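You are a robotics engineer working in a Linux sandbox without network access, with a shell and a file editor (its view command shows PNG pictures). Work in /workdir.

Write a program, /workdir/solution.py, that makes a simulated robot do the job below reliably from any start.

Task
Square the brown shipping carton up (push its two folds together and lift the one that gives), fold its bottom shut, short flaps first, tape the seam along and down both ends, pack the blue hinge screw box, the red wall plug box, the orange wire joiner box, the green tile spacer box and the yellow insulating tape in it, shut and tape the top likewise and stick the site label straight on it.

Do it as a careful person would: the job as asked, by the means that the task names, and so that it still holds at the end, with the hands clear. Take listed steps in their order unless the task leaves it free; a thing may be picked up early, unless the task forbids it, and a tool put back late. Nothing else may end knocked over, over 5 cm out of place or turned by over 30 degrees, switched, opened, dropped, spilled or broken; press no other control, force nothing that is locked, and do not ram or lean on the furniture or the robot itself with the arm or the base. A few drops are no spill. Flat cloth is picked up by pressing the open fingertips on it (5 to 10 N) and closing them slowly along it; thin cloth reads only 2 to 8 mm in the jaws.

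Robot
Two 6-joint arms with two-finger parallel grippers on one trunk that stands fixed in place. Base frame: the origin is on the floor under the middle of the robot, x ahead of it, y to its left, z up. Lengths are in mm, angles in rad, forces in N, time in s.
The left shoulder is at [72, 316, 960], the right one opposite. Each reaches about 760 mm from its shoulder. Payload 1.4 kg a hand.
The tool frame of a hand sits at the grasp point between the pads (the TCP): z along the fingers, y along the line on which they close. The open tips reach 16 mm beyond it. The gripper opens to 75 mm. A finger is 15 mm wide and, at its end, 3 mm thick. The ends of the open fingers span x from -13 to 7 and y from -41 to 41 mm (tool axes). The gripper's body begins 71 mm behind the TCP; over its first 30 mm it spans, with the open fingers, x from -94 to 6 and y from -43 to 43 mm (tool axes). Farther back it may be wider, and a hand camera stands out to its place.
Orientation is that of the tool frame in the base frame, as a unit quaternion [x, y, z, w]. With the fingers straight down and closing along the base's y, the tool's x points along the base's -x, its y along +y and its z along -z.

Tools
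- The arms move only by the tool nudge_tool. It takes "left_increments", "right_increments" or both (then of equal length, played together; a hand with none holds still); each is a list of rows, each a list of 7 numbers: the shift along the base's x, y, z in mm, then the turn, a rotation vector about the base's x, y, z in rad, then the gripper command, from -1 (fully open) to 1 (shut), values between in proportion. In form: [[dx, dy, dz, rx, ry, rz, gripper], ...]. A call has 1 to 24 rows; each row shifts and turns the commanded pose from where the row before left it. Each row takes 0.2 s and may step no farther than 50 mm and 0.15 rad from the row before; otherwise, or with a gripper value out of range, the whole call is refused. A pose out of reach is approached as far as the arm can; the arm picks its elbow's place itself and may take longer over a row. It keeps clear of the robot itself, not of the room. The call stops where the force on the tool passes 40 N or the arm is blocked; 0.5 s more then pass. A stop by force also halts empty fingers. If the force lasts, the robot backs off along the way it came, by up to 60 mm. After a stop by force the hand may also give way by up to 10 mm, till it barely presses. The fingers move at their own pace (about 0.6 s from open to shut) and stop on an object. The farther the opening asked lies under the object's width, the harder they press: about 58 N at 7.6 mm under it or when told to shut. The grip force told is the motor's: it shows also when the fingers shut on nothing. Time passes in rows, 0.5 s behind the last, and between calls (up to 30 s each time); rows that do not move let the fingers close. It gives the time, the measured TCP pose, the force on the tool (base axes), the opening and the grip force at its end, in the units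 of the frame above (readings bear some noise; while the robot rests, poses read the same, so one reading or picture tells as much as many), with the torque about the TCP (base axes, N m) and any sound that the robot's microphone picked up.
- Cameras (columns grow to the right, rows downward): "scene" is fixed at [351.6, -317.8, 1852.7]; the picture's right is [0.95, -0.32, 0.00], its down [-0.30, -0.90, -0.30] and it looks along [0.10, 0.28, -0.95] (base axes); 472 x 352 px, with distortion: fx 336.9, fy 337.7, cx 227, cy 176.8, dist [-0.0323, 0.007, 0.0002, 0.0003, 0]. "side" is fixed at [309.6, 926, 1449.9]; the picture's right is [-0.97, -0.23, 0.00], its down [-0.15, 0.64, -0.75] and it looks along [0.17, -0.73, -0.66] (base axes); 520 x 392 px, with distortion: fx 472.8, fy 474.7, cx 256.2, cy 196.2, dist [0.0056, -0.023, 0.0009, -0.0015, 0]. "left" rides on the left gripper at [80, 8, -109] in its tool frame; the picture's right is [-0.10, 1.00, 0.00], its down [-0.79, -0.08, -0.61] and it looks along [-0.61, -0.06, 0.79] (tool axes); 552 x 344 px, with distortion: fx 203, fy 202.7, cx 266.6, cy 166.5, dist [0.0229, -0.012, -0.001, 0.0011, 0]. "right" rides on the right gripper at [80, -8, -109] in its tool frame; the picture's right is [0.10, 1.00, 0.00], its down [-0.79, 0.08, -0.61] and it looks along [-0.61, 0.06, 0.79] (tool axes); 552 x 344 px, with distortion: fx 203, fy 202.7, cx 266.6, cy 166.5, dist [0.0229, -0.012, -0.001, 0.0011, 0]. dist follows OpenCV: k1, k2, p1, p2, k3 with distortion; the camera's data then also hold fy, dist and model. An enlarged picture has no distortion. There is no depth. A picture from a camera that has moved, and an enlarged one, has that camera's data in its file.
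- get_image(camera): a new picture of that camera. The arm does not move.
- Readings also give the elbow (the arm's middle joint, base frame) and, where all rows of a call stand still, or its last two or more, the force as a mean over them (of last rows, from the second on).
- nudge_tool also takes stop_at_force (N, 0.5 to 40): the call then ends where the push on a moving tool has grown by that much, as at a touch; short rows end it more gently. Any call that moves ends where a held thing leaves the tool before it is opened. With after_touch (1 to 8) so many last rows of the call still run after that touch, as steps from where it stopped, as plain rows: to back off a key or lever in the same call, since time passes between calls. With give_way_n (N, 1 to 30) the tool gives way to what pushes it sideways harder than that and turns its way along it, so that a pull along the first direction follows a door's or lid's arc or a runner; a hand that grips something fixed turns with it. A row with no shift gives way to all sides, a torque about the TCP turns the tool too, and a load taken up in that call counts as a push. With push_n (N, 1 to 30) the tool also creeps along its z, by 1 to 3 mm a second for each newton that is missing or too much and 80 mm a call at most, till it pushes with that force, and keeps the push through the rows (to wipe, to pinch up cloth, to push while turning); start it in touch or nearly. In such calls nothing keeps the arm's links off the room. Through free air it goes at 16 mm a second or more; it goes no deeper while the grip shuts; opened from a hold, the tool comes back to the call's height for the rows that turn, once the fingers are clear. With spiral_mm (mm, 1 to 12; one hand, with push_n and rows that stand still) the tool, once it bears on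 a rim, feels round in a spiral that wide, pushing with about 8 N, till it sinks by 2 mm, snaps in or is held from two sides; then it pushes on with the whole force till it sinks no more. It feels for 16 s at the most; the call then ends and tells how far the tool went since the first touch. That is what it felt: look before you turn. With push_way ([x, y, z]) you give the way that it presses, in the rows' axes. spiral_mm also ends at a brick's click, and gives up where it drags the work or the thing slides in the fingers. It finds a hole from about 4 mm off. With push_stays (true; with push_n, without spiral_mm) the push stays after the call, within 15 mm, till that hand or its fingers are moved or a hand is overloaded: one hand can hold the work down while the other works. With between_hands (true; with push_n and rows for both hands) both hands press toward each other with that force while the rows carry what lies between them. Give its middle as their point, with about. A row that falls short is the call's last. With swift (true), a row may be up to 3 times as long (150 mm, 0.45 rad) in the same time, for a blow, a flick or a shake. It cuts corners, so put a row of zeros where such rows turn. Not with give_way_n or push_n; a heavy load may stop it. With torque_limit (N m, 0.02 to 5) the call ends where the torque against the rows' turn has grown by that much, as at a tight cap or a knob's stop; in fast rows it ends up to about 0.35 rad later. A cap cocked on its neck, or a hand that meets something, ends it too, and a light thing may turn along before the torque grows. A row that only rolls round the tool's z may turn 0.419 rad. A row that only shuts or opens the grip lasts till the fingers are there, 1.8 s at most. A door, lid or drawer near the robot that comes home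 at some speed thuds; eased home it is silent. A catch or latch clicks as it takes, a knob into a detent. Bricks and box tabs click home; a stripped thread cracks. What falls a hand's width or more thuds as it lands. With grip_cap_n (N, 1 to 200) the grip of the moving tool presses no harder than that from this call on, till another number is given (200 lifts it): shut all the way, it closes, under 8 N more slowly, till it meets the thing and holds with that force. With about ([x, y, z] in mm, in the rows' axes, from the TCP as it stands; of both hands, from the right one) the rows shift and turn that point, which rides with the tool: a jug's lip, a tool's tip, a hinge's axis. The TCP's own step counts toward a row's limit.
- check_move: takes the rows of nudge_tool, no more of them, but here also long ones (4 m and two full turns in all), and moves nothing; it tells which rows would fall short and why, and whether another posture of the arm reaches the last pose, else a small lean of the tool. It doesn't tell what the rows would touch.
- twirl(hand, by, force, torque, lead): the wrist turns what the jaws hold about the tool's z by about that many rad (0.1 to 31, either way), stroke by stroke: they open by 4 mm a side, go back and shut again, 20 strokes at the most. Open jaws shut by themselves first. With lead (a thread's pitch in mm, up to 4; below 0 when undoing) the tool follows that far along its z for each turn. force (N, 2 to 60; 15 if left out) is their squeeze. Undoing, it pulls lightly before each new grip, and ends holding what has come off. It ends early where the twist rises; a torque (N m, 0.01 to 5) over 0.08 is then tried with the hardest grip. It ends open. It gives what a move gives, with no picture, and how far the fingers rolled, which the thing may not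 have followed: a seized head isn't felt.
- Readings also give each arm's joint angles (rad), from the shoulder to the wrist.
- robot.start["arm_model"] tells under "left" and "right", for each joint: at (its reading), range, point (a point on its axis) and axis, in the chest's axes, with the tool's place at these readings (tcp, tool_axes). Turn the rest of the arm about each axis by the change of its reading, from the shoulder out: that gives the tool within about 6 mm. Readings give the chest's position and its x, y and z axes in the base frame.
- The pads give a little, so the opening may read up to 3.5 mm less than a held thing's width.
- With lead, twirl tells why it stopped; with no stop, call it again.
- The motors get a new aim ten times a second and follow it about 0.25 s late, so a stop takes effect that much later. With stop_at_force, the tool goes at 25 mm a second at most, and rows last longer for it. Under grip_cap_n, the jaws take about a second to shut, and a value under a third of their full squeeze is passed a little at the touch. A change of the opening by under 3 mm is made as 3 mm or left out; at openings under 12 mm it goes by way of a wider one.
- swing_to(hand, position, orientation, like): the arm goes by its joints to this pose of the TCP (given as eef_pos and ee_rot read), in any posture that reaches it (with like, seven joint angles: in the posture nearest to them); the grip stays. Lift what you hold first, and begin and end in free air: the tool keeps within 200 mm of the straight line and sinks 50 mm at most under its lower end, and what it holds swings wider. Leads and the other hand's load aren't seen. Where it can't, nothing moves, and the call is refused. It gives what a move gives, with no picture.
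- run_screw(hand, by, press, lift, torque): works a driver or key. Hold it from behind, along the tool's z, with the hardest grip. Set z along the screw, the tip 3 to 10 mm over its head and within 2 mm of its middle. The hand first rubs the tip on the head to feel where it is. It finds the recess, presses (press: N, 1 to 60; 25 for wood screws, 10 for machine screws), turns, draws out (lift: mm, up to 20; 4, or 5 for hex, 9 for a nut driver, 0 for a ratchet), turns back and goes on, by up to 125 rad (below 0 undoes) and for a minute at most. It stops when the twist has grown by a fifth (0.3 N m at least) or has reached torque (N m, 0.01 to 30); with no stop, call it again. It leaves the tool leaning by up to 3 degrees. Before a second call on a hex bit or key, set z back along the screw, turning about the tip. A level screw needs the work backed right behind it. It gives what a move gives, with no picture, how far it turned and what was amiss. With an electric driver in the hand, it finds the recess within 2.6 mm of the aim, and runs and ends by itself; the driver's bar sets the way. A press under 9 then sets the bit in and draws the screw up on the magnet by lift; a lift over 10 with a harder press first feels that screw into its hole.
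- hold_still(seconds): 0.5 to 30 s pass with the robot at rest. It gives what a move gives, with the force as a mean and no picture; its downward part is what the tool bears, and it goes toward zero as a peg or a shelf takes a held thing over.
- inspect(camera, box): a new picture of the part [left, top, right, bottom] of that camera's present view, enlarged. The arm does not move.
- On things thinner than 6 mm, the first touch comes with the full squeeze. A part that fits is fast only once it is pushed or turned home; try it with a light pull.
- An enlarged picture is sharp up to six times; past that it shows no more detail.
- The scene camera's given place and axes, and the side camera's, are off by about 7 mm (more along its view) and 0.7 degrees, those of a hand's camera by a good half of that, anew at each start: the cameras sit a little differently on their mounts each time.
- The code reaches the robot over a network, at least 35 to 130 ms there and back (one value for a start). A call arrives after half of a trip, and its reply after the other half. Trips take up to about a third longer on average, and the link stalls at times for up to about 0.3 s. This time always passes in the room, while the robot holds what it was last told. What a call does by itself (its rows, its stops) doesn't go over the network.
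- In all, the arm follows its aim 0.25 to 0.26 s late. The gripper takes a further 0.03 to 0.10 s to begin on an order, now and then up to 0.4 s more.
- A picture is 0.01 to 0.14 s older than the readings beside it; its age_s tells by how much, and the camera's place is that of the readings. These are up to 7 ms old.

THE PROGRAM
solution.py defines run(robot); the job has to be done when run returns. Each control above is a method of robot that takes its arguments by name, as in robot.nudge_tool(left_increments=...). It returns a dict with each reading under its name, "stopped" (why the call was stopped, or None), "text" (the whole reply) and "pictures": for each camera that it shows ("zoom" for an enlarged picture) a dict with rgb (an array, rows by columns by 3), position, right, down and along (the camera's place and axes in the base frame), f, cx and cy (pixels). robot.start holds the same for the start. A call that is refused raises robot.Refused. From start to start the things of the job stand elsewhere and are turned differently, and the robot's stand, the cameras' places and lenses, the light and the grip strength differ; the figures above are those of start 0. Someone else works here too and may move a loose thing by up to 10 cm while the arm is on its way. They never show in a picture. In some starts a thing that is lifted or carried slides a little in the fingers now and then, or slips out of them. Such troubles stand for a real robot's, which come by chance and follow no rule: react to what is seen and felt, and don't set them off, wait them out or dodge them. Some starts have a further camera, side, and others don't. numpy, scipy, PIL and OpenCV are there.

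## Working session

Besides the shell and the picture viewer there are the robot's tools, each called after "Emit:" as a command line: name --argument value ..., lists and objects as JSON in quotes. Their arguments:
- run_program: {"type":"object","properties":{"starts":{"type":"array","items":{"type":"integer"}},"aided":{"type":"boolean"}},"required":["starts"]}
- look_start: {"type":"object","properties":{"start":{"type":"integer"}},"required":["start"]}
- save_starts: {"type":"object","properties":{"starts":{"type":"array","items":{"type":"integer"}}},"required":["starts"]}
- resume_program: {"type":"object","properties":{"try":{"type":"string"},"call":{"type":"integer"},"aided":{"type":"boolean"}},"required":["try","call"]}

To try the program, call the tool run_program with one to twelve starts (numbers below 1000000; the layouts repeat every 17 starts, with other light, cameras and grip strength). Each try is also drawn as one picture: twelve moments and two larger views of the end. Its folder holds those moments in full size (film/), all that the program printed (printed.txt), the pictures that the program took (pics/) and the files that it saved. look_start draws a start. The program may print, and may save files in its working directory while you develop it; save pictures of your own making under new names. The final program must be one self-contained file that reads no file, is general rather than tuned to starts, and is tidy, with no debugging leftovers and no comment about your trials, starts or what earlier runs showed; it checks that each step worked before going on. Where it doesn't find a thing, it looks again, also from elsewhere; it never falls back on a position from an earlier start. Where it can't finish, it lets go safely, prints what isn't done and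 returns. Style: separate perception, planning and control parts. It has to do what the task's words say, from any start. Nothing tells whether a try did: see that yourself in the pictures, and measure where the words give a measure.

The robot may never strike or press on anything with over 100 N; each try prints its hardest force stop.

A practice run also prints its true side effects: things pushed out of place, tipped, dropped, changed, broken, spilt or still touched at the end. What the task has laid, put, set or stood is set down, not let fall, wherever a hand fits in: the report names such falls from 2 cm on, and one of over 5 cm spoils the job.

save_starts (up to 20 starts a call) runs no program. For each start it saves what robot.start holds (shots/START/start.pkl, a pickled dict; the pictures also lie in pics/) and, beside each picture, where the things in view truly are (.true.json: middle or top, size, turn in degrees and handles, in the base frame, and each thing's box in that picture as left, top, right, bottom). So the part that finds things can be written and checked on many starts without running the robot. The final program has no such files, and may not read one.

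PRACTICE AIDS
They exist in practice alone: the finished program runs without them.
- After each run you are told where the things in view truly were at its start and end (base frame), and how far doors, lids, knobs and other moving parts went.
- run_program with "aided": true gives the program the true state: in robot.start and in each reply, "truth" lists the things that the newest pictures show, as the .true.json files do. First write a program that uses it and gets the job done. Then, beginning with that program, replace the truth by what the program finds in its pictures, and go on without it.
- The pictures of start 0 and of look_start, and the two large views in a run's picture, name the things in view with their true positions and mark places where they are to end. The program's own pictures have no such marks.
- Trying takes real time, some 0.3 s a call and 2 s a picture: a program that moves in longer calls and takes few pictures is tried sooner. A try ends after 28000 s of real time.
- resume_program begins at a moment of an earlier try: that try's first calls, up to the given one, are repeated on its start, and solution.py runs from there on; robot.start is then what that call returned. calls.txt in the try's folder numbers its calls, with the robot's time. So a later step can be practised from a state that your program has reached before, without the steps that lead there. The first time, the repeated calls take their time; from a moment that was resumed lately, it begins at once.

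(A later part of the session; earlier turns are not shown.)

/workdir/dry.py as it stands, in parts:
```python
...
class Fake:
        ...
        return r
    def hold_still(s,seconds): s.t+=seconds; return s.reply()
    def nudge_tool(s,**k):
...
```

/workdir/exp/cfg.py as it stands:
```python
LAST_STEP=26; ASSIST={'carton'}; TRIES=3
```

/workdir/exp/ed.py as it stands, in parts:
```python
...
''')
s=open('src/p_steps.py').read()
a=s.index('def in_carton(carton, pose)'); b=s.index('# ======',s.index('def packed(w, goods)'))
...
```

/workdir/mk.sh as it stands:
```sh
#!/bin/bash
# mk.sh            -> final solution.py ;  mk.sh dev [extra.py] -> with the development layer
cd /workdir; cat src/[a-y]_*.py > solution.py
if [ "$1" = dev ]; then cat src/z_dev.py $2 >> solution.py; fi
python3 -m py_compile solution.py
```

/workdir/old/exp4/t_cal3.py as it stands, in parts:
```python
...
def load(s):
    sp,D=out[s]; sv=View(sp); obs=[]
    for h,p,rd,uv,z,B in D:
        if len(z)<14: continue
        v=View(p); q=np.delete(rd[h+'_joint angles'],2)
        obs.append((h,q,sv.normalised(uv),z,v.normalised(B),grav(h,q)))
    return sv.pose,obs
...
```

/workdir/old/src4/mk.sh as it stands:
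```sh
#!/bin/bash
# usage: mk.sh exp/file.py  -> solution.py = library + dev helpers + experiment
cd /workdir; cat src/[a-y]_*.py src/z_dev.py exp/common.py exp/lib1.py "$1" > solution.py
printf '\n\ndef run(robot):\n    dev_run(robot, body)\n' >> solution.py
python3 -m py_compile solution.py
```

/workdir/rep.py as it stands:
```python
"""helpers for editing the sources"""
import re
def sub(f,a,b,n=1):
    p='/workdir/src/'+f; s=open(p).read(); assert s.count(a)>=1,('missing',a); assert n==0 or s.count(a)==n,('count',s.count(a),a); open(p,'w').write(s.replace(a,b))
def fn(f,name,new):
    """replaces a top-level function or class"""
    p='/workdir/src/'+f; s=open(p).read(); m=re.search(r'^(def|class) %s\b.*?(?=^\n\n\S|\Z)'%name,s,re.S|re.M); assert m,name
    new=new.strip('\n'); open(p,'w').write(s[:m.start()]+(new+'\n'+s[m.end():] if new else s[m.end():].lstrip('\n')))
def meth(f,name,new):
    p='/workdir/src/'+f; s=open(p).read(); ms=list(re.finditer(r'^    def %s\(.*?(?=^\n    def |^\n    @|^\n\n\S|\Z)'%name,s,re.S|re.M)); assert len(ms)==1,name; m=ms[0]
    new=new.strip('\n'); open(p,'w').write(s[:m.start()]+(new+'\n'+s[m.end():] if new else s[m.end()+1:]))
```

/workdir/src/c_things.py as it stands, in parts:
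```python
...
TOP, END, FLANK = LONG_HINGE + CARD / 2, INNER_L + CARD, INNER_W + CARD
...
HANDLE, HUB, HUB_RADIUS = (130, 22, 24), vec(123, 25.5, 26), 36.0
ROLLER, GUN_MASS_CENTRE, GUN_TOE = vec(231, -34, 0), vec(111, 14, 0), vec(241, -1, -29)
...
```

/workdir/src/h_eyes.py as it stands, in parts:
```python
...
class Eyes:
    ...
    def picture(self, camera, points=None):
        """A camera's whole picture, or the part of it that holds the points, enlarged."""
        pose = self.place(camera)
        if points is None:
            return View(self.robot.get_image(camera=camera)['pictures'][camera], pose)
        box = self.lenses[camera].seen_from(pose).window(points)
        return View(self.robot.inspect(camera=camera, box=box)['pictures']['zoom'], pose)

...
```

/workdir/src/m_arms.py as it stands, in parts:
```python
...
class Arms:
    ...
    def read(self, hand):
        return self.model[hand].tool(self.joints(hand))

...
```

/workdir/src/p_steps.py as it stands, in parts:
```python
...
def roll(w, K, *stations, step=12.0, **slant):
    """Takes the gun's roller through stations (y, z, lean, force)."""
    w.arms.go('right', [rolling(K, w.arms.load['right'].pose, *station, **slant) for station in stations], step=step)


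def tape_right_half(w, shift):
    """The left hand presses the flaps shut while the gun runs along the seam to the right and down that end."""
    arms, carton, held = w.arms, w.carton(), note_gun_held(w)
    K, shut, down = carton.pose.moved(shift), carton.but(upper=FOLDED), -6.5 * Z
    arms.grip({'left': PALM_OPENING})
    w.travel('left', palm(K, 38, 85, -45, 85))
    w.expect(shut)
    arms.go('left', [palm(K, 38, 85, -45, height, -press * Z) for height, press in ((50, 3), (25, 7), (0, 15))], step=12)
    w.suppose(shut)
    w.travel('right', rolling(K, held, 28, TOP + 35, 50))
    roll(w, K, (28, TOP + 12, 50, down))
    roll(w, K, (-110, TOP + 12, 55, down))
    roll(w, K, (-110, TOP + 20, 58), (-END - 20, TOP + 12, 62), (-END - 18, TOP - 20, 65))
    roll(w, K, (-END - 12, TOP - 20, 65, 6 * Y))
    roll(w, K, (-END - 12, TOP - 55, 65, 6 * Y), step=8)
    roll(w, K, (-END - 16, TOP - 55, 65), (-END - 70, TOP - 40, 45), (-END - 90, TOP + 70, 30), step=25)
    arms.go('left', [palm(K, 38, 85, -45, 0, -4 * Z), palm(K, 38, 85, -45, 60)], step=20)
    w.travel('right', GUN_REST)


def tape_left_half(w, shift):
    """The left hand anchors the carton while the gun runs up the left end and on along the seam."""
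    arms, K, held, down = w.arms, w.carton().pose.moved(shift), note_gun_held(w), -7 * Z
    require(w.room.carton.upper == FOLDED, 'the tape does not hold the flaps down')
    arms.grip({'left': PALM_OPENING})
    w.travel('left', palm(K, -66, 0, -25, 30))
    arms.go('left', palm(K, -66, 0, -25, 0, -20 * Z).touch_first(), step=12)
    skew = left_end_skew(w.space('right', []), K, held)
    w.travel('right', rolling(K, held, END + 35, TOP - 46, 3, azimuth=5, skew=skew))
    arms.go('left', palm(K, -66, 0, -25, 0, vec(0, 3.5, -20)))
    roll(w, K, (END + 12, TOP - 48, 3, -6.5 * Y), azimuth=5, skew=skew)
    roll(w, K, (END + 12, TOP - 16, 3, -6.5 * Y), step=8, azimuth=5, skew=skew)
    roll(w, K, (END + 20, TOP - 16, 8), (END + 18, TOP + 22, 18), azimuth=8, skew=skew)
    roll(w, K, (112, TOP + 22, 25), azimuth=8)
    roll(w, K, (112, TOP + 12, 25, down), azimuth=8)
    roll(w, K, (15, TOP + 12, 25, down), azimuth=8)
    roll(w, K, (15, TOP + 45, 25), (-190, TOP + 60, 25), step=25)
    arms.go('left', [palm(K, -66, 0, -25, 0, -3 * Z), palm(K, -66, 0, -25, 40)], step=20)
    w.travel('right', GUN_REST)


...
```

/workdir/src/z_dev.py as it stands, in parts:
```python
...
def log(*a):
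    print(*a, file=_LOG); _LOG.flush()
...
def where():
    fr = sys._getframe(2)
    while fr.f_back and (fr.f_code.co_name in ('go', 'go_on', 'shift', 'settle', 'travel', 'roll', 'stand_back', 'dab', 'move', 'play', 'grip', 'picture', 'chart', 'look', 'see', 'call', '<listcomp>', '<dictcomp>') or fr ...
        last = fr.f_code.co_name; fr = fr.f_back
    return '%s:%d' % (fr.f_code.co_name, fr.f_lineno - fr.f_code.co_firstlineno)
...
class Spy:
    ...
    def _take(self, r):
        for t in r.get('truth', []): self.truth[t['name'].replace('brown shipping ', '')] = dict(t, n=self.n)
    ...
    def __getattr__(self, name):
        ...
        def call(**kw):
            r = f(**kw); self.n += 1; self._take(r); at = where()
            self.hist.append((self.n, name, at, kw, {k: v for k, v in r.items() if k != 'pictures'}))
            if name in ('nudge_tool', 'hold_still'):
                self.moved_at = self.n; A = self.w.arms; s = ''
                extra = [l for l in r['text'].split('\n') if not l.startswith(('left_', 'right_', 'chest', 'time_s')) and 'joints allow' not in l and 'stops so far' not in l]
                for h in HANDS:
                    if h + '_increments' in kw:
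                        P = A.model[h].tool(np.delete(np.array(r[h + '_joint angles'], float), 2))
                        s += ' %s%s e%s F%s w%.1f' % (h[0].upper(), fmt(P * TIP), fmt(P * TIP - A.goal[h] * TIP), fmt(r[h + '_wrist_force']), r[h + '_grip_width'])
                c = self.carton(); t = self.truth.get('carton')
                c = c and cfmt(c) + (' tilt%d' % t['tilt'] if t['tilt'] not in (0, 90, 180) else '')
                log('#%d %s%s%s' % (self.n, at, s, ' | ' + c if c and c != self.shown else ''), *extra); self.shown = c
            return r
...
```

```bash
cd /workdir && python3 - <<'E'
from rep import *
sub('p_steps.py',"    roll(w, K, (28, TOP + 12, 50, down))\n","    roll(w, K, (28, TOP + 12, 50), (28, TOP + 12, 50, down))\n")
sub('p_steps.py',"    roll(w, K, (-END - 12, TOP - 20, 65, 6 * Y))\n","    roll(w, K, (-END - 12, TOP - 20, 65), (-END - 12, TOP - 20, 65, 6 * Y))\n")
sub('p_steps.py',"    roll(w, K, (END + 12, TOP - 48, 3, -6.5 * Y), azimuth=5, skew=skew)\n","    roll(w, K, (END + 12, TOP - 48, 3), (END + 12, TOP - 48, 3, -6.5 * Y), azimuth=5, skew=skew)\n")
sub('p_steps.py',"    roll(w, K, (112, TOP + 12, 25, down), azimuth=8)\n","    roll(w, K, (112, TOP + 12, 25), (112, TOP + 12, 25, down), azimuth=8)\n")
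s=open('dry.py').read()
s=s.replace("    def hold_still(s,seconds)","    def check_move(s,**k): return dict(text='')\n    def hold_still(s,seconds)")
open('dry.py','w').write(s)
E
export OMP_NUM_THREADS=1; ./dry.py 2 3 5 | cut -c1-170; ./lg 069_3 10 10 '^==' ; cat exp/t_roller.py; ./lg 069_3 10 10 | sed -n 1,50p | cut -c1-170
```

```text
2 square_up:8 lo L2:2
2 pin_lower_layer:4 lo L2:-9
2 pin_lower_layer:7 lo L2:-6
2 square_up:12 ro L2:4 L3:1
2 square_up:21 lo L2:3
9 fold_long_flaps:10 rc all -8
9 fold_long_flaps:33 lc all -13
9 fold_long_flaps:34 lc all -13
10 put_gun_back:9 ro L5:-4
17 second go L2 L3
24 fold_long_flaps:10 rc all -8
24 fold_long_flaps:33 lc all -13
24 fold_long_flaps:34 lc all -13
25 tape_left_half:6 lo all 5
25 tape_left_half:9 lo all 5
25 tape_left_half:17 lo all 5
25 put_gun_back:9 ro L5:-4
calls/robot s/cpu 2:319/789/37 3:318/795/34 5:307/780/33
##### 069_start3
== 10 taping the bottom (resume at 130, t=324)
== 10 taping the bottom (resume at 196, t=434)
== 10 taping the bottom (resume at 308, t=613)
"""true roller position in the true carton's frame, for each call with the gun in hand"""
exec(open('/workdir/exp/offline.py').read())
for d in sorted(glob.glob('/workdir/runs/%s*'%sys.argv[1])):
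    H=pickle.load(open(d+'/hist.pkl','rb')); T={}; print(d)
    cks=[_load(f) for f in glob.glob(d+'/ck_*.pkl')]; w=max(cks,key=lambda c:c[1])[2]; arm=w.arms.model['right']
    helds=[]; P=pics(os.path.basename(d),'held_gun')
    for b,a in zip(P[::2],P[1::2]):
        try: helds.append((int(os.path.basename(a['file'])[1:5]),find_held_gun(a['view'],b['view'],a['tools']['right'])))
        except Trouble: pass
    for n,name,at,kw,r in H:
        for t in r.get('truth',[]): T[t['name'].replace('brown shipping ','')]=dict(t,n=n)
        if name=='nudge_tool' and 'tape_' in at and 'right_increments' in kw and re.search(sys.argv[2] if len(sys.argv)>2 else '.',at):
            held=[h for m,h in helds if m<n][-1]; tool=arm.tool(np.delete(np.array(r['right_joint angles']),2)); g=tool*held
            t=T['red tape gun']; c=T['carton']; top=c['centre'][2]<830; K=true_carton(T,top).pose
            err=g*vec(90,17,0)-t['centre']
            print(n,at,'est roller',K.inv()*(g*ROLLER)-TOP*Z,'centre err',err if t['n']==n else '-','F',np.round(r['right_wrist_force']),re.findall('heard.*',r['text']))
##### 069_start3
== 10 taping the bottom (resume at 130, t=324)
#132 sight_gun:2 R(285 -512 1067) e(1 0 1) F(-2 0 -1) w74.8
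#133 sight_gun:10 R(419 -422 873) e(-3 -1 3) F(-3 1 -1) w74.8
#135 grip_gun:2 R(420 -421 872) e(-2 -1 2) F(0 -1 0) w44.9
#136 grip_gun:3 R(418 -423 793) e(1 1 5) F(-3 0 1) w44.9
#137 grip_gun:4 R(418 -425 789) e(2 -1 5) F(2 0 0) w44.9
#138 grip_gun:4 R(416 -424 786) e(1 0 4) F(0 0 1) w44.9
#139 grip_gun:4 R(416 -424 786) e(0 0 2) F(0 1 1) w44.9
#140 grip_gun:5 R(418 -424 751) e(2 -1 5) F(0 0 2) w44.9
#141 grip_gun:8 R(416 -424 749) e(0 -1 2) F(0 0 0) w22.1
#142 take_gun:5 R(447 -414 984) e(-111 -21 -98) F(4 -1 -2) w22.0
#143 take_gun:5 R(551 -396 1042) e(-7 -3 -39) F(0 0 -3) w22.0
#144 take_gun:6 R(551 -395 1043) e(-7 -2 -39) F(0 0 -4) w21.8
   SEEN S(439 -14) y-0.2 s-1 (46 54 90 87)  TRUE S(436 -16) y0.0 s-2 (48 53 89 89) fits (1.16) 1 1.16
#150 tape_right_half:4 L(288 511 1063) e(-1 -2 -1) F(0 0 0) w59.5
#151 tape_right_half:5 L(484 63 1049) e(-2 -1 4) F(1 -1 1) w59.5
#152 tape_right_half:7 L(482 67 951) e(-4 3 -9) F(-3 1 15) w58.2 | S(443 -16) y0.0 s-2 (88 90 90 89)
#153 tape_right_half:9 R(442 -165 1154) e(-1 -4 -1) F(1 0 -3) w21.8
#154 tape_right_half:10 R(441 -164 1130) e(-2 -3 -2) F(-1 0 1) w21.8 | S(443 -16) y0.0 s-2 (90 90 90 89)
#155 tape_right_half:11 R(440 -313 1109) e(-3 2 -6) F(0 2 1) w21.8
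#156 tape_right_half:12 R(442 -376 1050) e(0 -2 2) F(0 0 -3) w21.8 | S(443 -16) y0.0 s-2 (88 90 90 89)
#157 tape_right_half:13 R(439 -365 1051) e(-3 3 3) F(-1 -6 -3) w21.8 | S(443 -14) y0.0 s-2 (88 90 90 89)
#158 tape_right_half:14 R(440 -365 1018) e(-2 3 5) F(-1 -6 -3) w21.8
#159 tape_right_half:15 R(442 -328 1241) e(-1 -2 3) F(-1 1 -6) w21.8 | S(443 -15) y0.0 s-2 (88 90 90 89)
#160 tape_right_half:16 L(484 63 1016) e(-2 -1 -4) F(0 1 -1) w59.5 | S(438 -16) y0.0 s-2 (52 53 89 89)
#161 rest_gun:1 R(487 -401 1112) e(1 -1 1) F(1 -1 -3) w21.8
#162 carton:4 L(289 510 1061) e(1 -3 -4) F(0 0 -1) w59.5
   SEEN S(441 -14) y-0.5 s-1 (50 54 90 89)  TRUE S(438 -16) y0.0 s-2 (52 53 89 89) fits (1.05 1.18) 2 1.18
   !! TROUBLE at tape_left_half:3 the tape does not hold the flaps down
#166 wait:1
#167 recover:5 L(288 511 1062) e(-1 -2 -2) F(0 1 0) w74.5
#170 put_gun_back:5 R(609 -393 1059) e(-4 -5 -1) F(0 0 -4) w21.8
#171 put_gun_back:7 R(610 -391 998) e(-3 -3 -2) F(0 0 -2) w21.8
#172 put_gun_back:8 R(610 -390 998) e(-2 -2 -2) F(1 0 -2) w22.0
#173 put_gun_back:9 R(419 -433 793) e(6 -8 30) F(-2 0 -1) w22.7
#174 put_gun_back:9 R(413 -432 765) e(0 -8 2) F(-2 0 -1) w22.5
#175 put_gun_back:15 R(412 -429 765) e(0 -4 2) F(-1 -1 0) w43.5
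#176 put_gun_back:16 R(410 -427 854) e(-3 -2 1) F(-3 1 0) w43.5
#177 sight_gun:2 R(410 -426 855) e(-3 -2 1) F(0 1 0) w74.6
#178 sight_gun:10 R(416 -427 872) e(-1 -3 2) F(3 -1 0) w74.6
#180 sight_gun:10 R(439 -436 873) e(-1 -1 3) F(-4 1 -2) w74.6
#182 grip_gun:2 R(439 -437 874) e(0 -1 4) F(-1 1 0) w43.5
#183 grip_gun:3 R(440 -437 795) e(0 -1 7) F(2 -1 1) w43.5
#184 grip_gun:4 R(440 -437 788) e(1 -2 7) F(0 0 1) w43.5
#185 grip_gun:5 R(439 -436 751) e(0 -2 7) F(-1 0 1) w43.5
#186 grip_gun:8 R(438 -436 749) e(-1 -2 6) F(0 0 1) w21.8
#187 put_gun_back:14 R(416 -431 753) e(-1 -7 3) F(1 -1 -1) w21.8
#188 put_gun_back:15 R(415 -430 754) e(-1 -6 4) F(0 -1 0) w43.8
#189 put_gun_back:16 R(413 -428 840) e(-3 -4 0) F(-1 1 0) w43.8
```

```bash
cd /workdir && cat > exp/rollsnap.py <<'E'
_roll = roll
def roll(w, K, *st, **k):
    if len(st) == 2 and len(st[1]) == 4:
        pts = w.arms.read('right') * w.arms.load['right'].pose * np.array([ROLLER, (0, 0, 0), HUB])
        w.eyes.picture('scene', np.vstack([pts + 70, pts - 70]))
    _roll(w, K, *st, **k)
E
cat > cfg.sh <<'E'
#!/bin/bash
# cfg.sh 'python lines' [extra files]: build the dev program with these settings
cd /workdir; echo -e "$1" > exp/cfg.py; shift; for f in "$@"; do cat $f >> exp/cfg.py; done; ./mk.sh dev exp/cfg.py
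E
sed -i "s/'picture', 'chart', 'look', 'see', 'call'/'picture', 'chart', 'look', 'see', 'call', '_roll', 'within_reach'/" src/z_dev.py
python3 - <<'E'
from rep import *
sub('z_dev.py',"""            r = f(**kw); self.n += 1; self._take(r); at = where()
""","""            r = f(**kw); self.n += 1; self._take(r); at = where()
            if name == 'check_move':
                if 'fall short' in r['text']: log('#%d %s w0.0 CHECK %s' % (self.n, at, r['text'][:150].replace('\\n', ' ')))
                return r
""")
E
./cfg.sh "LAST_STEP=10; ASSIST={'carton'}; TRIES=2" exp/rollsnap.py && echo built
```

```text
built
```

Emit:
run_program --starts '[3,4,5,7,9,10]' --aided true

```text
start 3: the program ran to its end; ended at 533 s after 425 calls; force stops 0; side effects: none; picture: runs/072_start3/film.png
truly, at the start (base frame, mm): brown shipping carton middle [405.0, -25.0, 742.0], turned -73.0 degrees; blue hinge screw box middle [632.0, 261.0, 759.0], turned 175.0 degrees; brown shipping carton inside top [362.0, -38.0, 828.0], turned -73.0 degrees; red wall plug box middle [317.0, 290.0, 760.0], turned 79.0 degrees; orange wire joiner box middle [415.0, 285.0, 758.0], turned -32.0 degrees; green tile spacer box middle [428.0, 180.0, 757.0], turned 72.0 degrees; yellow insulating tape middle [676.0, 352.0, 749.0], turned 29.0 degrees; site label middle [512.0, -556.0, 815.0], turned -129.0 degrees; brown shipping carton left wall middle [395.0, 9.0, 749.0], turned to 2.0 degrees (shut 90.0, open 0.0); brown shipping carton left top flap middle [481.0, 35.0, 749.0], turned to 0.0 degrees (shut 90.0, open 0.0); brown shipping carton left bottom flap middle [309.0, -18.0, 749.0], turned to 0.0 degrees (shut 90.0, open 0.0); brown shipping carton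 front top flap middle [495.0, 3.0, 742.0], turned to 0.0 degrees (shut 90.0, open 0.0); brown shipping carton right bottom flap middle [380.0, -247.0, 745.0], turned to -0.0 degrees (shut 90.0, open 0.0); brown shipping carton front bottom flap middle [315.0, -53.0, 742.0], turned to 0.0 degrees (shut 90.0, open 0.0); brown shipping carton back bottom flap middle [366.0, -215.0, 752.0], turned to 0.0 degrees (shut 90.0, open 0.0); red tape gun middle [530.0, -385.0, 769.0], turned 10.0 degrees
truly, at the end (base frame, mm): brown shipping carton middle [353.0, -8.0, 876.0], turned -90.0 degrees; blue hinge screw box middle [632.0, 261.0, 759.0], turned 175.0 degrees; brown shipping carton inside top [439.0, -8.0, 921.0], turned -90.0 degrees; red wall plug box middle [317.0, 290.0, 760.0], turned 79.0 degrees; orange wire joiner box middle [416.0, 289.0, 758.0], turned -28.0 degrees; green tile spacer box middle [423.0, 210.0, 757.0], turned 78.0 degrees; yellow insulating tape middle [676.0, 352.0, 749.0], turned 29.0 degrees; site label middle [512.0, -556.0, 815.0], turned -129.0 degrees; label feeder middle [532.0, -572.0, 777.0], turned -129.0 degrees
truly, parts that move: brown shipping carton left wall turns from 90 (shut) to 0 (open) degrees: 2 at the start, 2 to 89.3 on the way, 88 at the end; brown shipping carton left top flap turns from 90 (shut) to 0 (open) degrees: 0 at the start, 0 to 0 on the way, -0 at the end; brown shipping carton left bottom flap turns from 90 (shut) to 0 (open) degrees: 0 at the start, -0.2 to 121.4 on the way, 90 at the end; brown shipping carton front top flap turns from 90 (shut) to 0 (open) degrees: 0 at the start, -0.2 to 2.5 on the way, 1 at the end; brown shipping carton right bottom flap turns from 90 (shut) to 0 (open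) degrees: -0 at the start, -0 to 120.6 on the way, 90 at the end; brown shipping carton front bottom flap turns from 90 (shut) to 0 (open) degrees: 0 at the start, -3.1 to 90.3 on the way, 90.3 at the end; brown shipping carton back bottom flap turns from 90 (shut) to 0 (open) degrees: 0 at the start, -14.6 to 90.3 on the way, 90.2 at the end; brown shipping carton back wall turns from 90 (shut) to 0 (open) degrees: 178 at the start, 45 to 178 on the way, 92 at the end
reached the end, cpu 40

start 4: the program ran to its end; ended at 344 s after 247 calls; force stops 0; side effects: none; picture: runs/072_start4/film.png
truly, at the start (base frame, mm): brown shipping carton middle [499.0, 107.0, 742.0], turned -83.0 degrees; blue hinge screw box middle [369.0, 294.0, 759.0], turned 110.0 degrees; brown shipping carton inside top [455.0, 101.0, 828.0], turned -83.0 degrees; red wall plug box middle [479.0, 466.0, 760.0], turned 114.0 degrees; orange wire joiner box middle [537.0, 361.0, 758.0], turned -15.0 degrees; green tile spacer box middle [357.0, 452.0, 757.0], turned -69.0 degrees; yellow insulating tape middle [637.0, 421.0, 749.0], turned -110.0 degrees; site label middle [426.0, -443.0, 815.0], turned -72.0 degrees; label feeder middle [451.0, -435.0, 777.0], turned -72.0 degrees; brown shipping carton right bottom flap middle [436.0, -108.0, 745.0], turned to -0.0 degrees (shut 90.0, open 0.0); red tape gun middle [564.0, -235.0, 769.0], turned -2.0 degrees; brown shipping carton back bottom flap middle [428.0, -74.0, 752.0], turned to 0.0 degrees (shut 90.0, open 0.0); brown shipping carton back wall middle [521.0, -62.0, 752.0], turned to 178.0 degrees (shut 90.0, open 0.0)
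truly, at the end (base frame, mm): brown shipping carton middle [344.0, -14.0, 876.0], turned -92.0 degrees; blue hinge screw box middle [369.0, 302.0, 759.0], turned 108.0 degrees; brown shipping carton inside top [431.0, -18.0, 921.0], turned -92.0 degrees; red wall plug box middle [479.0, 466.0, 760.0], turned 114.0 degrees; orange wire joiner box middle [537.0, 361.0, 758.0], turned -15.0 degrees; green tile spacer box middle [357.0, 452.0, 757.0], turned -69.0 degrees; yellow insulating tape middle [637.0, 421.0, 749.0], turned -110.0 degrees; site label middle [426.0, -443.0, 815.0], turned -72.0 degrees; label feeder middle [451.0, -435.0, 777.0], turned -72.0 degrees; brown shipping carton right wall middle [426.0, -143.0, 876.0], turned to 87.7 degrees (shut 90.0, open 0.0)
truly, parts that move: brown shipping carton right bottom flap turns from 90 (shut) to 0 (open) degrees: -0 at the start, -0.2 to 120.1 on the way, 62.2 at the end; brown shipping carton back bottom flap turns from 90 (shut) to 0 (open) degrees: 0 at the start, -13 to 0.9 on the way, -0.7 at the end; brown shipping carton back wall turns from 90 (shut) to 0 (open) degrees: 178 at the start, 45 to 178 on the way, 92.3 at the end; brown shipping carton left bottom flap turns from 90 (shut) to 0 (open) degrees: 0 at the start, -0.6 to 114 on the way, 60 at the end; brown shipping carton left wall turns from 90 (shut) to 0 (open) degrees: 2 at the start, 2 to 90 on the way, 87.7 at the end; brown shipping carton front bottom flap turns from 90 (shut) to 0 (open) degrees: 0 at the start, -1.7 to 0.2 on the way, 0.2 at the end; brown shipping carton left top flap turns from 90 (shut) to 0 (open) degrees: 0 at the start, 0 to 0 on the way, -0 at the end; brown shipping carton front top flap turns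 from 90 (shut) to 0 (open) degrees: 0 at the start, 0 to 1.2 on the way, 1.2 at the end
gave up at 9 folding the bottom's long flaps the left hand does not reach there

start 5: the program ran to its end; ended at 496 s after 366 calls; force stops 0; side effects: none; picture: runs/072_start5/film.png
truly, at the start (base frame, mm): brown shipping carton middle [370.0, 0.0, 742.0], turned -90.0 degrees; blue hinge screw box middle [293.0, 357.0, 759.0], turned 36.0 degrees; brown shipping carton inside top [325.0, 0.0, 828.0], turned -90.0 degrees; red wall plug box middle [255.0, 186.0, 760.0], turned 117.0 degrees; orange wire joiner box middle [459.0, 380.0, 758.0], turned -22.0 degrees; green tile spacer box middle [366.0, 179.0, 757.0], turned -135.0 degrees; yellow insulating tape middle [540.0, 229.0, 749.0], turned -3.0 degrees; site label middle [290.0, -515.0, 815.0], turned -90.0 degrees; brown shipping carton back bottom flap middle [276.0, -170.0, 752.0], turned to 0.0 degrees (shut 90.0, open 0.0); brown shipping carton back wall middle [370.0, -170.0, 752.0], turned to 178.0 degrees (shut 90.0, open 0.0); brown shipping carton front bottom flap middle [276.0, 0.0, 742.0], turned to 0.0 degrees (shut 90.0, open 0.0); brown shipping carton left bottom flap middle [280.0, 35.0, 749.0], turned to 0.0 degrees (shut 90.0, open 0.0); brown shipping carton left wall middle [370.0, 35.0, 749.0], turned to 2.0 degrees (shut 90.0, open 0.0); brown shipping carton back top flap middle [464.0, -170.0, 752.0], turned to 0.0 degrees (shut 90.0, open 0.0); brown shipping carton front top flap middle [464.0, 0.0, 742.0], turned to 0.0 degrees (shut 90.0, open 0.0); brown shipping carton left top flap middle [460.0, 35.0, 749.0], turned to 0.0 degrees (shut 90.0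, open 0.0)
truly, at the end (base frame, mm): brown shipping carton middle [352.0, -6.0, 876.0], turned -90.0 degrees; blue hinge screw box middle [293.0, 357.0, 759.0], turned 36.0 degrees; brown shipping carton inside top [439.0, -6.0, 921.0], turned -90.0 degrees; red wall plug box middle [255.0, 186.0, 760.0], turned 117.0 degrees; orange wire joiner box middle [459.0, 380.0, 758.0], turned -22.0 degrees; green tile spacer box middle [364.0, 181.0, 757.0], turned -134.0 degrees; yellow insulating tape middle [540.0, 229.0, 749.0], turned -3.0 degrees; site label middle [290.0, -515.0, 815.0], turned -90.0 degrees; label feeder middle [316.0, -515.0, 777.0], turned -90.0 degrees; red tape gun middle [400.0, -380.0, 769.0], turned -2.0 degrees
truly, parts that move: brown shipping carton back bottom flap turns from 90 (shut) to 0 (open) degrees: 0 at the start, -13.5 to 90.3 on the way, 90.2 at the end; brown shipping carton back wall turns from 90 (shut) to 0 (open) degrees: 178 at the start, 45 to 178 on the way, 91.3 at the end; brown shipping carton front bottom flap turns from 90 (shut) to 0 (open) degrees: 0 at the start, -1.2 to 90.3 on the way, 90.3 at the end; brown shipping carton left bottom flap turns from 90 (shut) to 0 (open) degrees: 0 at the start, 0 to 118.6 on the way, 90 at the end; brown shipping carton left wall turns from 90 (shut) to 0 (open) degrees: 2 at the start, 2 to 90 on the way, 88.7 at the end; brown shipping carton back top flap turns from 90 (shut) to 0 (open) degrees: 0 at the start, -0.5 to 4.9 on the way, 1.6 at the end; brown shipping carton front top flap turns from 90 (shut) to 0 (open) degrees: 0 at the start, -0.9 to 2.7 on the way, 0.8 at the end; brown shipping carton left top flap turns from 90 (shut) to 0 (open) degrees: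 0 at the start, 0 to 0 on the way, 0 at the end
reached the end, cpu 39

start 7: the program ran to its end; ended at 668 s after 684 calls; force stops 0; side effects: none; picture: runs/072_start7/film.png
truly, at the start (base frame, mm): brown shipping carton middle [463.0, 18.0, 742.0], turned -107.0 degrees; blue hinge screw box middle [353.0, 405.0, 759.0], turned 166.0 degrees; brown shipping carton inside top [421.0, 31.0, 828.0], turned -107.0 degrees; red wall plug box middle [424.0, 232.0, 760.0], turned -176.0 degrees; orange wire joiner box middle [457.0, 330.0, 758.0], turned 107.0 degrees; green tile spacer box middle [617.0, 207.0, 757.0], turned -137.0 degrees; yellow insulating tape middle [557.0, 375.0, 749.0], turned -154.0 degrees; site label middle [349.0, -523.0, 815.0], turned -104.0 degrees; label feeder middle [374.0, -529.0, 777.0], turned -104.0 degrees; brown shipping carton left bottom flap middle [387.0, 78.0, 749.0], turned to 0.0 degrees (shut 90.0, open 0.0); brown shipping carton front bottom flap middle [373.0, 46.0, 742.0], turned to 0.0 degrees (shut 90.0, open 0.0); red tape gun middle [496.0, -359.0, 769.0], turned -5.0 degrees; brown shipping carton left wall middle [473.0, 52.0, 749.0], turned to 2.0 degrees (shut 90.0, open 0.0); brown shipping carton right wall middle [403.0, -178.0, 745.0], turned to 2.0 degrees (shut 90.0, open 0.0); brown shipping carton right bottom flap middle [317.0, -151.0, 745.0], turned to -0.0 degrees (shut 90.0, open 0.0); brown shipping carton back wall middle [414.0, -144.0, 752.0], turned to 178.0 degrees (shut 90.0, open 0.0)
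truly, at the end (base frame, mm): brown shipping carton middle [350.0, -6.0, 876.0], turned -91.0 degrees; blue hinge screw box middle [353.0, 405.0, 759.0], turned 166.0 degrees; brown shipping carton inside top [437.0, -8.0, 921.0], turned -91.0 degrees; red wall plug box middle [424.0, 233.0, 760.0], turned -177.0 degrees; orange wire joiner box middle [457.0, 330.0, 758.0], turned 107.0 degrees; green tile spacer box middle [620.0, 228.0, 757.0], turned -140.0 degrees; yellow insulating tape middle [557.0, 375.0, 749.0], turned -154.0 degrees; site label middle [349.0, -523.0, 815.0], turned -104.0 degrees; label feeder middle [374.0, -529.0, 777.0], turned -104.0 degrees; red tape gun middle [496.0, -359.0, 769.0], turned -5.0 degrees; brown shipping carton right wall middle [434.0, -133.0, 876.0], turned to 88.1 degrees (shut 90.0, open 0.0)
truly, parts that move: brown shipping carton left bottom flap turns from 90 (shut) to 0 (open) degrees: 0 at the start, -0.6 to 122.2 on the way, 88.7 at the end; brown shipping carton front bottom flap turns from 90 (shut) to 0 (open) degrees: 0 at the start, -2.8 to 90.3 on the way, 47.9 at the end; brown shipping carton left wall turns from 90 (shut) to 0 (open) degrees: 2 at the start, 2 to 89.4 on the way, 88.1 at the end; brown shipping carton right wall turns from 90 (shut) to 0 (open) degrees: 2 at the start, 2 to 135 on the way, 88.1 at the end; brown shipping carton right bottom flap turns from 90 (shut) to 0 (open) degrees: -0 at the start, -0 to 122.1 on the way, 88.8 at the end; brown shipping carton back wall turns from 90 (shut) to 0 (open) degrees: 178 at the start, 45 to 178 on the way, 91.9 at the end; brown shipping carton back bottom flap turns from 90 (shut) to 0 (open) degrees: 0 at the start, -11.7 to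 90.3 on the way, 53 at the end; brown shipping carton back top flap turns from 90 (shut) to 0 (open) degrees: 0 at the start, -1.7 to 1.8 on the way, 0 at the end
gave up at 10 taping the bottom the tape gun is not to be made out from the hand

start 9: the program ran to its end; ended at 73 s after 63 calls; force stops 0; side effects: none; picture: runs/072_start9/film.png
truly, at the start (base frame, mm): brown shipping carton middle [437.0, 26.0, 742.0], turned -83.0 degrees; blue hinge screw box middle [430.0, 354.0, 759.0], turned 91.0 degrees; brown shipping carton inside top [393.0, 20.0, 828.0], turned -83.0 degrees; red wall plug box middle [337.0, 292.0, 760.0], turned -115.0 degrees; orange wire joiner box middle [633.0, 298.0, 758.0], turned 80.0 degrees; green tile spacer box middle [538.0, 265.0, 757.0], turned 119.0 degrees; yellow insulating tape middle [641.0, 445.0, 749.0], turned 59.0 degrees; site label middle [450.0, -507.0, 815.0], turned -78.0 degrees; brown shipping carton front bottom flap middle [344.0, 14.0, 742.0], turned to 0.0 degrees (shut 90.0, open 0.0); brown shipping carton back bottom flap middle [366.0, -155.0, 752.0], turned to 0.0 degrees (shut 90.0, open 0.0); brown shipping carton left bottom flap middle [344.0, 49.0, 749.0], turned to 0.0 degrees (shut 90.0, open 0.0); brown shipping carton right bottom flap middle [374.0, -189.0, 745.0], turned to -0.0 degrees (shut 90.0, open 0.0); brown shipping carton left wall middle [433.0, 61.0, 749.0], turned to 2.0 degrees (shut 90.0, open 0.0); brown shipping carton back wall middle [459.0, -143.0, 752.0], turned to 178.0 degrees (shut 90.0, open 0.0); brown shipping carton right wall middle [464.0, -178.0, 745.0], turned to 2.0 degrees (shut 90.0, open 0.0); brown shipping carton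 front top flap middle [530.0, 38.0, 742.0], turned to 0.0 degrees (shut 90.0, open 0.0)
truly, at the end (base frame, mm): brown shipping carton middle [437.0, 26.0, 742.0], turned -83.0 degrees; blue hinge screw box middle [430.0, 354.0, 759.0], turned 91.0 degrees; brown shipping carton inside top [393.0, 20.0, 828.0], turned -83.0 degrees; red wall plug box middle [337.0, 292.0, 760.0], turned -115.0 degrees; orange wire joiner box middle [633.0, 298.0, 758.0], turned 80.0 degrees; green tile spacer box middle [538.0, 265.0, 757.0], turned 119.0 degrees; yellow insulating tape middle [641.0, 445.0, 749.0], turned 59.0 degrees; site label middle [450.0, -507.0, 815.0], turned -78.0 degrees
truly, parts that move: brown shipping carton front bottom flap turns from 90 (shut) to 0 (open) degrees: 0 at the start, 0 to 0 on the way, 0 at the end; brown shipping carton back bottom flap turns from 90 (shut) to 0 (open) degrees: 0 at the start, 0 to 0 on the way, 0 at the end; brown shipping carton left bottom flap turns from 90 (shut) to 0 (open) degrees: 0 at the start, 0 to 0 on the way, 0 at the end; brown shipping carton right bottom flap turns from 90 (shut) to 0 (open) degrees: -0 at the start, -0 to -0 on the way, -0 at the end; brown shipping carton left wall turns from 90 (shut) to 0 (open) degrees: 2 at the start, 2 to 2 on the way, 2 at the end; brown shipping carton back wall turns from 90 (shut) to 0 (open) degrees: 178 at the start, 178 to 178 on the way, 178 at the end; brown shipping carton right wall turns from 90 (shut) to 0 (open) degrees: 2 at the start, 2 to 2 on the way, 2 at the end; brown shipping carton front top flap turns from 90 (shut) to 0 (open) degrees: 0 at the start, 0 to 0 on the way, 0 at the end
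TypeError: 'NoneType' object is not subscriptable

start 10: the program ran to its end; ended at 482 s after 368 calls; force stops 0; side effects: none; picture: runs/072_start10/film.png
truly, at the start (base frame, mm): brown shipping carton middle [435.0, -18.0, 742.0], turned -99.0 degrees; blue hinge screw box middle [531.0, 406.0, 759.0], turned 177.0 degrees; brown shipping carton inside top [391.0, -11.0, 828.0], turned -99.0 degrees; red wall plug box middle [316.0, 202.0, 760.0], turned -4.0 degrees; orange wire joiner box middle [426.0, 370.0, 758.0], turned 85.0 degrees; green tile spacer box middle [559.0, 228.0, 757.0], turned 108.0 degrees; yellow insulating tape middle [271.0, 311.0, 749.0], turned -108.0 degrees; site label middle [373.0, -533.0, 815.0], turned -115.0 degrees; brown shipping carton back bottom flap middle [316.0, -171.0, 752.0], turned to 0.0 degrees (shut 90.0, open 0.0); brown shipping carton front bottom flap middle [343.0, -4.0, 742.0], turned to 0.0 degrees (shut 90.0, open 0.0); brown shipping carton left bottom flap middle [352.0, 30.0, 749.0], turned to 0.0 degrees (shut 90.0, open 0.0); brown shipping carton back wall middle [409.0, -186.0, 752.0], turned to 178.0 degrees (shut 90.0, open 0.0); brown shipping carton left wall middle [441.0, 16.0, 749.0], turned to 2.0 degrees (shut 90.0, open 0.0); brown shipping carton back top flap middle [501.0, -201.0, 752.0], turned to 0.0 degrees (shut 90.0, open 0.0); brown shipping carton front top flap middle [528.0, -33.0, 742.0], turned to 0.0 degrees (shut 90.0, open 0.0); brown shipping carton left top flap middle [530.0, 2.0, 749.0], turned to 0.0 degrees (shut 90.0, open 0.0)
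truly, at the end (base frame, mm): brown shipping carton middle [359.0, -7.0, 876.0], turned -92.0 degrees; blue hinge screw box middle [531.0, 406.0, 759.0], turned 177.0 degrees; brown shipping carton inside top [445.0, -9.0, 921.0], turned -92.0 degrees; red wall plug box middle [314.0, 227.0, 760.0], turned 8.0 degrees; orange wire joiner box middle [426.0, 370.0, 758.0], turned 85.0 degrees; green tile spacer box middle [561.0, 254.0, 757.0], turned 100.0 degrees; yellow insulating tape middle [271.0, 311.0, 749.0], turned -108.0 degrees; site label middle [373.0, -533.0, 815.0], turned -115.0 degrees; label feeder middle [397.0, -545.0, 777.0], turned -115.0 degrees; red tape gun middle [389.0, -393.0, 769.0], turned -2.0 degrees
truly, parts that move: brown shipping carton back bottom flap turns from 90 (shut) to 0 (open) degrees: 0 at the start, -14 to 90.3 on the way, 90.2 at the end; brown shipping carton front bottom flap turns from 90 (shut) to 0 (open) degrees: 0 at the start, -2.7 to 90.3 on the way, 90.3 at the end; brown shipping carton left bottom flap turns from 90 (shut) to 0 (open) degrees: 0 at the start, 0 to 120.9 on the way, 90 at the end; brown shipping carton back wall turns from 90 (shut) to 0 (open) degrees: 178 at the start, 45 to 178 on the way, 91.9 at the end; brown shipping carton left wall turns from 90 (shut) to 0 (open) degrees: 2 at the start, 2 to 89.9 on the way, 88.1 at the end; brown shipping carton back top flap turns from 90 (shut) to 0 (open) degrees: 0 at the start, -1.3 to 4.4 on the way, 4.4 at the end; brown shipping carton front top flap turns from 90 (shut) to 0 (open) degrees: 0 at the start, -0.2 to 3.4 on the way, 1.3 at the end; brown shipping carton left top flap turns from 90 (shut) to 0 (open) degrees: 0 at the start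, 0 to 1.3 on the way, 1.2 at the end
reached the end, cpu 39
```

```bash
cd /workdir && ./ov 072 12 | cut -c1-200; tail -12 runs/072_start9/log.txt; ./lg 072_4 9 9 | cut -c1-160 | head -20
```

```text
## 072_start3
   10: #330 put_gun_back:9 stopped in row 15 (right hand): the held thing left the tool; the commanded pose is now the measured one
   10: #347 sight_gun:7 the tape gun is not to be found
   10: #364 sight_gun:7 the tape gun is not to be found
   10: #381 sight_gun:7 the tape gun is not to be found
   10: #398 sight_gun:7 the tape gun is not to be found
   == end (resume at 425)
## 072_start4
   9: #227 fold_long_flaps:8 the left hand does not reach there
   9: again @234
   9: #239 fold_long_flaps:8 the left hand does not reach there
   GAVE UP the left hand does not reach there
## 072_start5
   == end (resume at 366)
## 072_start7
   10: #452 step failed: the tape gun is not to be made out from the hand
   10: again @455
   10: #680 step failed: the tape gun is not to be made out from the hand
   GAVE UP the tape gun is not to be made out from the hand
## 072_start9
   0: #63 look_round:16 the right hand camera shows nothing to calibrate on
   Traceback (most recent call last):
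   Traceback (most recent call last):
   0: #63 ept Trouble as e: log('   !! step failed:', e); SPY.snap('fail', 'side'); raise
## 072_start10
   == end (resume at 368)
    ~~~~~~~~~~~^^^^^^^^^^^^^^^^^^^^^^^^^
  File "solution.py", line 1584, in carry_out
    step.act(self)
    ~~~~~~~~^^^^^^
  File "solution.py", line 2394, in act
    except Trouble as e: log('   !! step failed:', e); SPY.snap('fail', 'side'); raise
                                                       ~~~~~~~~^^^^^^^^^^^^^^^^
  File "solution.py", line 2298, in snap
    at = vec(*self.w.room.carton[:2], 850) if at is None else at
              ~~~~~~~~~~~~~~~~~~^^^^
TypeError: 'NoneType' object is not subscriptable

##### 072_start4
== 9 folding the bottom's long flaps (resume at 222, t=319)
#225 fold_long_flaps:6 L(292 519 1073) e(4 -2 -2) F(1 0 -1) w34.0 R(285 -515 1070) e(1 0 -1) F(0 0 1) w0.0
#227 fold_long_flaps:7 R(389 46 989) e(-2 -3 2) F(-2 -1 1) w0.0
   !! TROUBLE at fold_long_flaps:8 the left hand does not reach there
   !! step failed: the left hand does not reach there
#230 recover:3 L(293 519 1072) e(2 0 -1) F(-1 0 -1) w34.0 R(388 46 988) e(-1 0 0) F(0 1 0) w0.0
#232 recover:5 L(293 520 1072) e(1 0 -1) F(0 0 0) w48.8
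#234 recover:9 R(287 -514 1068) e(3 1 -3) F(1 0 -1) w0.0
   SEEN S(438 -21) y-2.3 s-3 (-1 0 60 62)  TRUE S(431 -20) y-2.0 s-2 (0 -1 60 62) fits (1.16) 1 1.16
== 9 folding the bottom's long flaps (resume at 234, t=332)
#237 fold_long_flaps:6 L(293 520 1072) e(1 0 -1) F(-1 1 2) w34.0 R(286 -515 1068) e(2 0 -3) F(1 0 0) w0.0
#239 fold_long_flaps:7 R(390 49 991) e(-1 1 4) F(3 1 0) w0.0
   !! TROUBLE at fold_long_flaps:8 the left hand does not reach there
   !! step failed: the left hand does not reach there
#242 recover:3 L(293 519 1072) e(0 0 0) F(1 0 0) w34.0 R(388 50 989) e(-2 1 -2) F(1 1 0) w0.0
#244 recover:5 L(293 520 1070) e(1 0 -1) F(0 0 -1) w48.8
#246 recover:9 R(283 -515 1072) e(-1 0 0) F(0 -1 0) w0.0
   SEEN S(438 -21) y-2.4 s-3 (-1 0 60 62)  TRUE S(431 -20) y-2.0 s-2 (0 -1 60 62) fits (1.16) 1 1.16
GAVE UP the left hand does not reach there
```

```bash
cd /workdir && cat src/e_find.py && cat exp/offline.py
```

```text
# ======================================================================================
# PERCEPTION: things on the table, by their coloured outlines
# ======================================================================================
Sighting = collections.namedtuple('Sighting', 'pose misfit')
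NOT_SEEN = Sighting(None, math.inf)


def best_of(fits):
    return min((Sighting(*f) for f in fits), key=lambda s: s.misfit, default=NOT_SEEN)


def long_way(patch):
    _, (a, b), angle = cv2.minAreaRect(patch)
    return angle if a > b else angle + 90


def find_goods(chart, goods):
    """Tries the full colour and a paler one, for faces that glare."""
    (length, width, height), (low, high, saturation) = goods.size, goods.colour
    shape = np.vstack([ring((0, 0, s * height / 2), length / 2) for s in (-1, 1)]) if goods.round else corners(goods.size)
    patches = [p for share in (1, 0.75) for p in chart.patches(chart.coloured(low, high, share * saturation), 0.3 * length * width)[:5]]
    return best_of(chart.fit([(shape, p)], TABLE_Z + height / 2, long_way(p) + (vec(0) if goods.round else vec(0, -35, 35, 90)))
                   for p in patches if cv2.contourArea(p) < 4.5 * length * width)


def shows_goods(view, carton, goods):
    """Whether a thing's colour shows inside the open carton."""
    chart = Chart([view], carton.pose.p[:2] - 130, carton.pose.p[:2] + 130, TABLE_Z + 45)
    patches = chart.patches(chart.coloured(*goods.colour), 0.15 * goods.size[0] * goods.size[1])
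    return any(carton.covers(np.append(patch.mean(0), 0)) for patch in patches)


def find_gun(chart):
    """By its red handle and its red hub, which may glare."""
    low, high, saturation = GUN_RED
    fits = []
    for share in (1, 0.7):
        for handle, hub in itertools.permutations(chart.patches(chart.coloured(low, high, share * saturation), 1500, close=1.5)[:6], 2):
            way = np.subtract(cv2.minAreaRect(hub)[0], cv2.minAreaRect(handle)[0])
            if 0.7 < norm(way) / norm(HUB[:2]) < 1.6:
                fits.append(chart.fit([(corners(HANDLE), handle), (ring(HUB, HUB_RADIUS), hub)], GUN_Z, [deg(math.atan2(way[1], way[0])) - 11]))
    return best_of(fits)


def find_label(chart):
    """The white label, on a chart at its own height; its fixed end is the one with the dark feeder behind it."""
    blue, area = cv2.GaussianBlur(chart.rgb[..., 2], (0, 0), 0.8), LABEL[0] * LABEL[1]
    patches = [p for level in range(70, 250, 15) for p in chart.patches(blue > level, 0.6 * area, close=4, thin=7)]
    patches = sorted(patches, key=lambda p: abs(cv2.contourArea(p) - area))[:8]
    found = best_of(chart.fit([(corners(vec(*LABEL) - (3, 3, 0)), p)], chart.z, [long_way(p)]) for p in patches)
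    if found.pose is None:
        return found
    beside = np.array([[x, y, 0] for x in (48, 56, 64) for y in (-48, 48)] + [[70, y, 0] for y in (-25, 0, 25)])
    ways = [found.pose, found.pose * Pose(R=rot(Z, 180))]
    pixels = [(((way * beside)[:, :2] - chart.low) / chart.step).astype(int).clip(0, np.array(blue.shape[::-1]) - 1) for way in ways]
    return Sighting(ways[int(np.argmin([chart.hsv[p[:, 1], p[:, 0], 2].mean() for p in pixels]))], found.misfit)


def find_board(chart):
    """The middle of the white instruction board's foot, x pointing behind it."""
    blue = chart.rgb[..., 2]
    table, fits = np.median(blue[chart.coloured(8, 35, 30)]), []
    for level in (1.2, 1.35, 1.5, 1.7):
        for patch in chart.patches((blue > level * table) & (chart.points[..., 0] > 480), 25000, close=6, thin=16):
            outline = cv2.approxPolyDP(patch, 5, True)[:, 0].astype(float)
            sides = [(a, b) for a, b in zip(outline, np.roll(outline, 1, 0)) if abs(b[1] - a[1]) > 200]
            for a, b in sorted(sides, key=lambda s: s[0][0] + s[1][0])[:1]:
                yaw = wrap(deg(math.atan2(a[0] - b[0], b[1] - a[1])), 180)
                fits.append((level_pose(*(a + b) / 2, TABLE_Z, yaw), abs(norm(b - a) - 405) / 15))
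    return best_of(fits)


def tape_cells(K, hand):
    """Middles of the 20 mm lengths of tape that a hand's half of the carton needs: along the seam, and down the end."""
    s = SIDE[hand]
    return K * np.array([(0, s * y, TOP) for y in range(10, 120, 20)]), K * np.array([(0, s * END, TOP - z) for z in (12, 30, 48)])


def shows_tape(view, K, cells):
    """Whether every cell differs in hue or gloss from the bare card to either side of it."""
    along = unit(cells[1] - cells[0])

    def colours(across):
        points = cells[:, None] + np.array([x * K.R[:, 0] + t * along for x in across for t in (-3, 0, 3)])
        return np.median(np.log(view.sample(points)[0] + 5.0), 1)

    red, green, blue = (colours((-15, -12, -9, 9, 12, 15)) - (colours((34, 37, 40)) + colours((-34, -37, -40))) / 2).T
    return bool(np.all(np.abs(red - green) + 0.5 * np.abs(green - blue) + 0.25 * np.abs(green) > 0.06))
import glob,pickle,json,sys,os
for f in sorted(glob.glob('/workdir/src/[a-y]_*.py')): exec(compile(open(f).read(),f,'exec'))
np.set_printoptions(precision=1,suppress=True,linewidth=200)
def start(s): return pickle.load(open(f'/workdir/shots/{s}/start.pkl','rb'))
def truth(s):
    T={}
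    for f in glob.glob(f'/workdir/shots/{s}/pics/*.true.json'):
        for t in json.load(open(f))['things']: T[t['name'].replace('brown shipping ','')]=t
    return T
def rundir(n): return glob.glob('/workdir/runs/%03d_*'%n)[0]
def bright(im): return (255*np.clip(im*min(2.5,230/np.percentile(im,99.5))/255,0,1)**0.8).astype(np.uint8)
def grid(ims,cols):
    ims=list(ims)
    while len(ims)%cols: ims.append(ims[0]*0)
    return np.vstack([np.hstack(ims[i:i+cols]) for i in range(0,len(ims),cols)])
def show(im,name='a'): cv2.imwrite(f'/workdir/v/{name}.png',im[...,::-1] if im.ndim==3 else im)
def snaps(n,pat=''):
    return [pickle.load(open(f,'rb')) for f in sorted(glob.glob(rundir(n)+'/s[0-9]*%s*.pkl'%pat))]
def rpose(rd,h): return Pose(rd[h+'_eef_pos'],Rotation.from_quat(rd[h+'_ee_rot']).as_matrix())
def draw_balls(im,v,B,k=1,col=(0,255,0)):
    uv=v.project(B[:,:3]); d=(v.pose.inv()*B[:,:3])[:,2]
    for (a,b),dd,r in zip(uv,d,B[:,3]):
        if dd>10: cv2.circle(im,(int((a+.5)*k),int((b+.5)*k)),max(1,int(k*r*v.K[0,0]/dd)),col,1)

def snaps2(n,s,pat=''):
    return [pickle.load(open(f,'rb')) for f in sorted(glob.glob('/workdir/runs/%03d_start%d/s[0-9]*%s*.pkl'%(n,s,pat)))]
def draw_boxes(v,boxes,hidden=None,k=2,col=(0,255,0),im=None):
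    if im is None: im=cv2.resize(bright(v.rgb),None,fx=k,fy=k,interpolation=cv2.INTER_CUBIC)
    P=box_edges(boxes,14); ok=in_sight(v.pose.p,P[:,2],boxes,hidden)
    for u in (v.project(P[ok,2])+.5)*k-.5: cv2.circle(im,(int(u[0]*8),int(u[1]*8)),8,col,-1,cv2.LINE_AA,3)
    return im
_src=open('/workdir/src/z_dev.py').read()
exec(_src[_src.index('def _load'):_src.index('def _key')]); exec(_src[_src.index('def fmt'):_src.index('def where')]); exec(_src[_src.index('def true_carton'):_src.index('class Spy')])
def pics(run,pat=''): return [dict(_load(f),file=f) for f in sorted(glob.glob('/workdir/runs/%s*/p[0-9]*.pkl'%run)) if re.search(pat,os.path.basename(f))]
```

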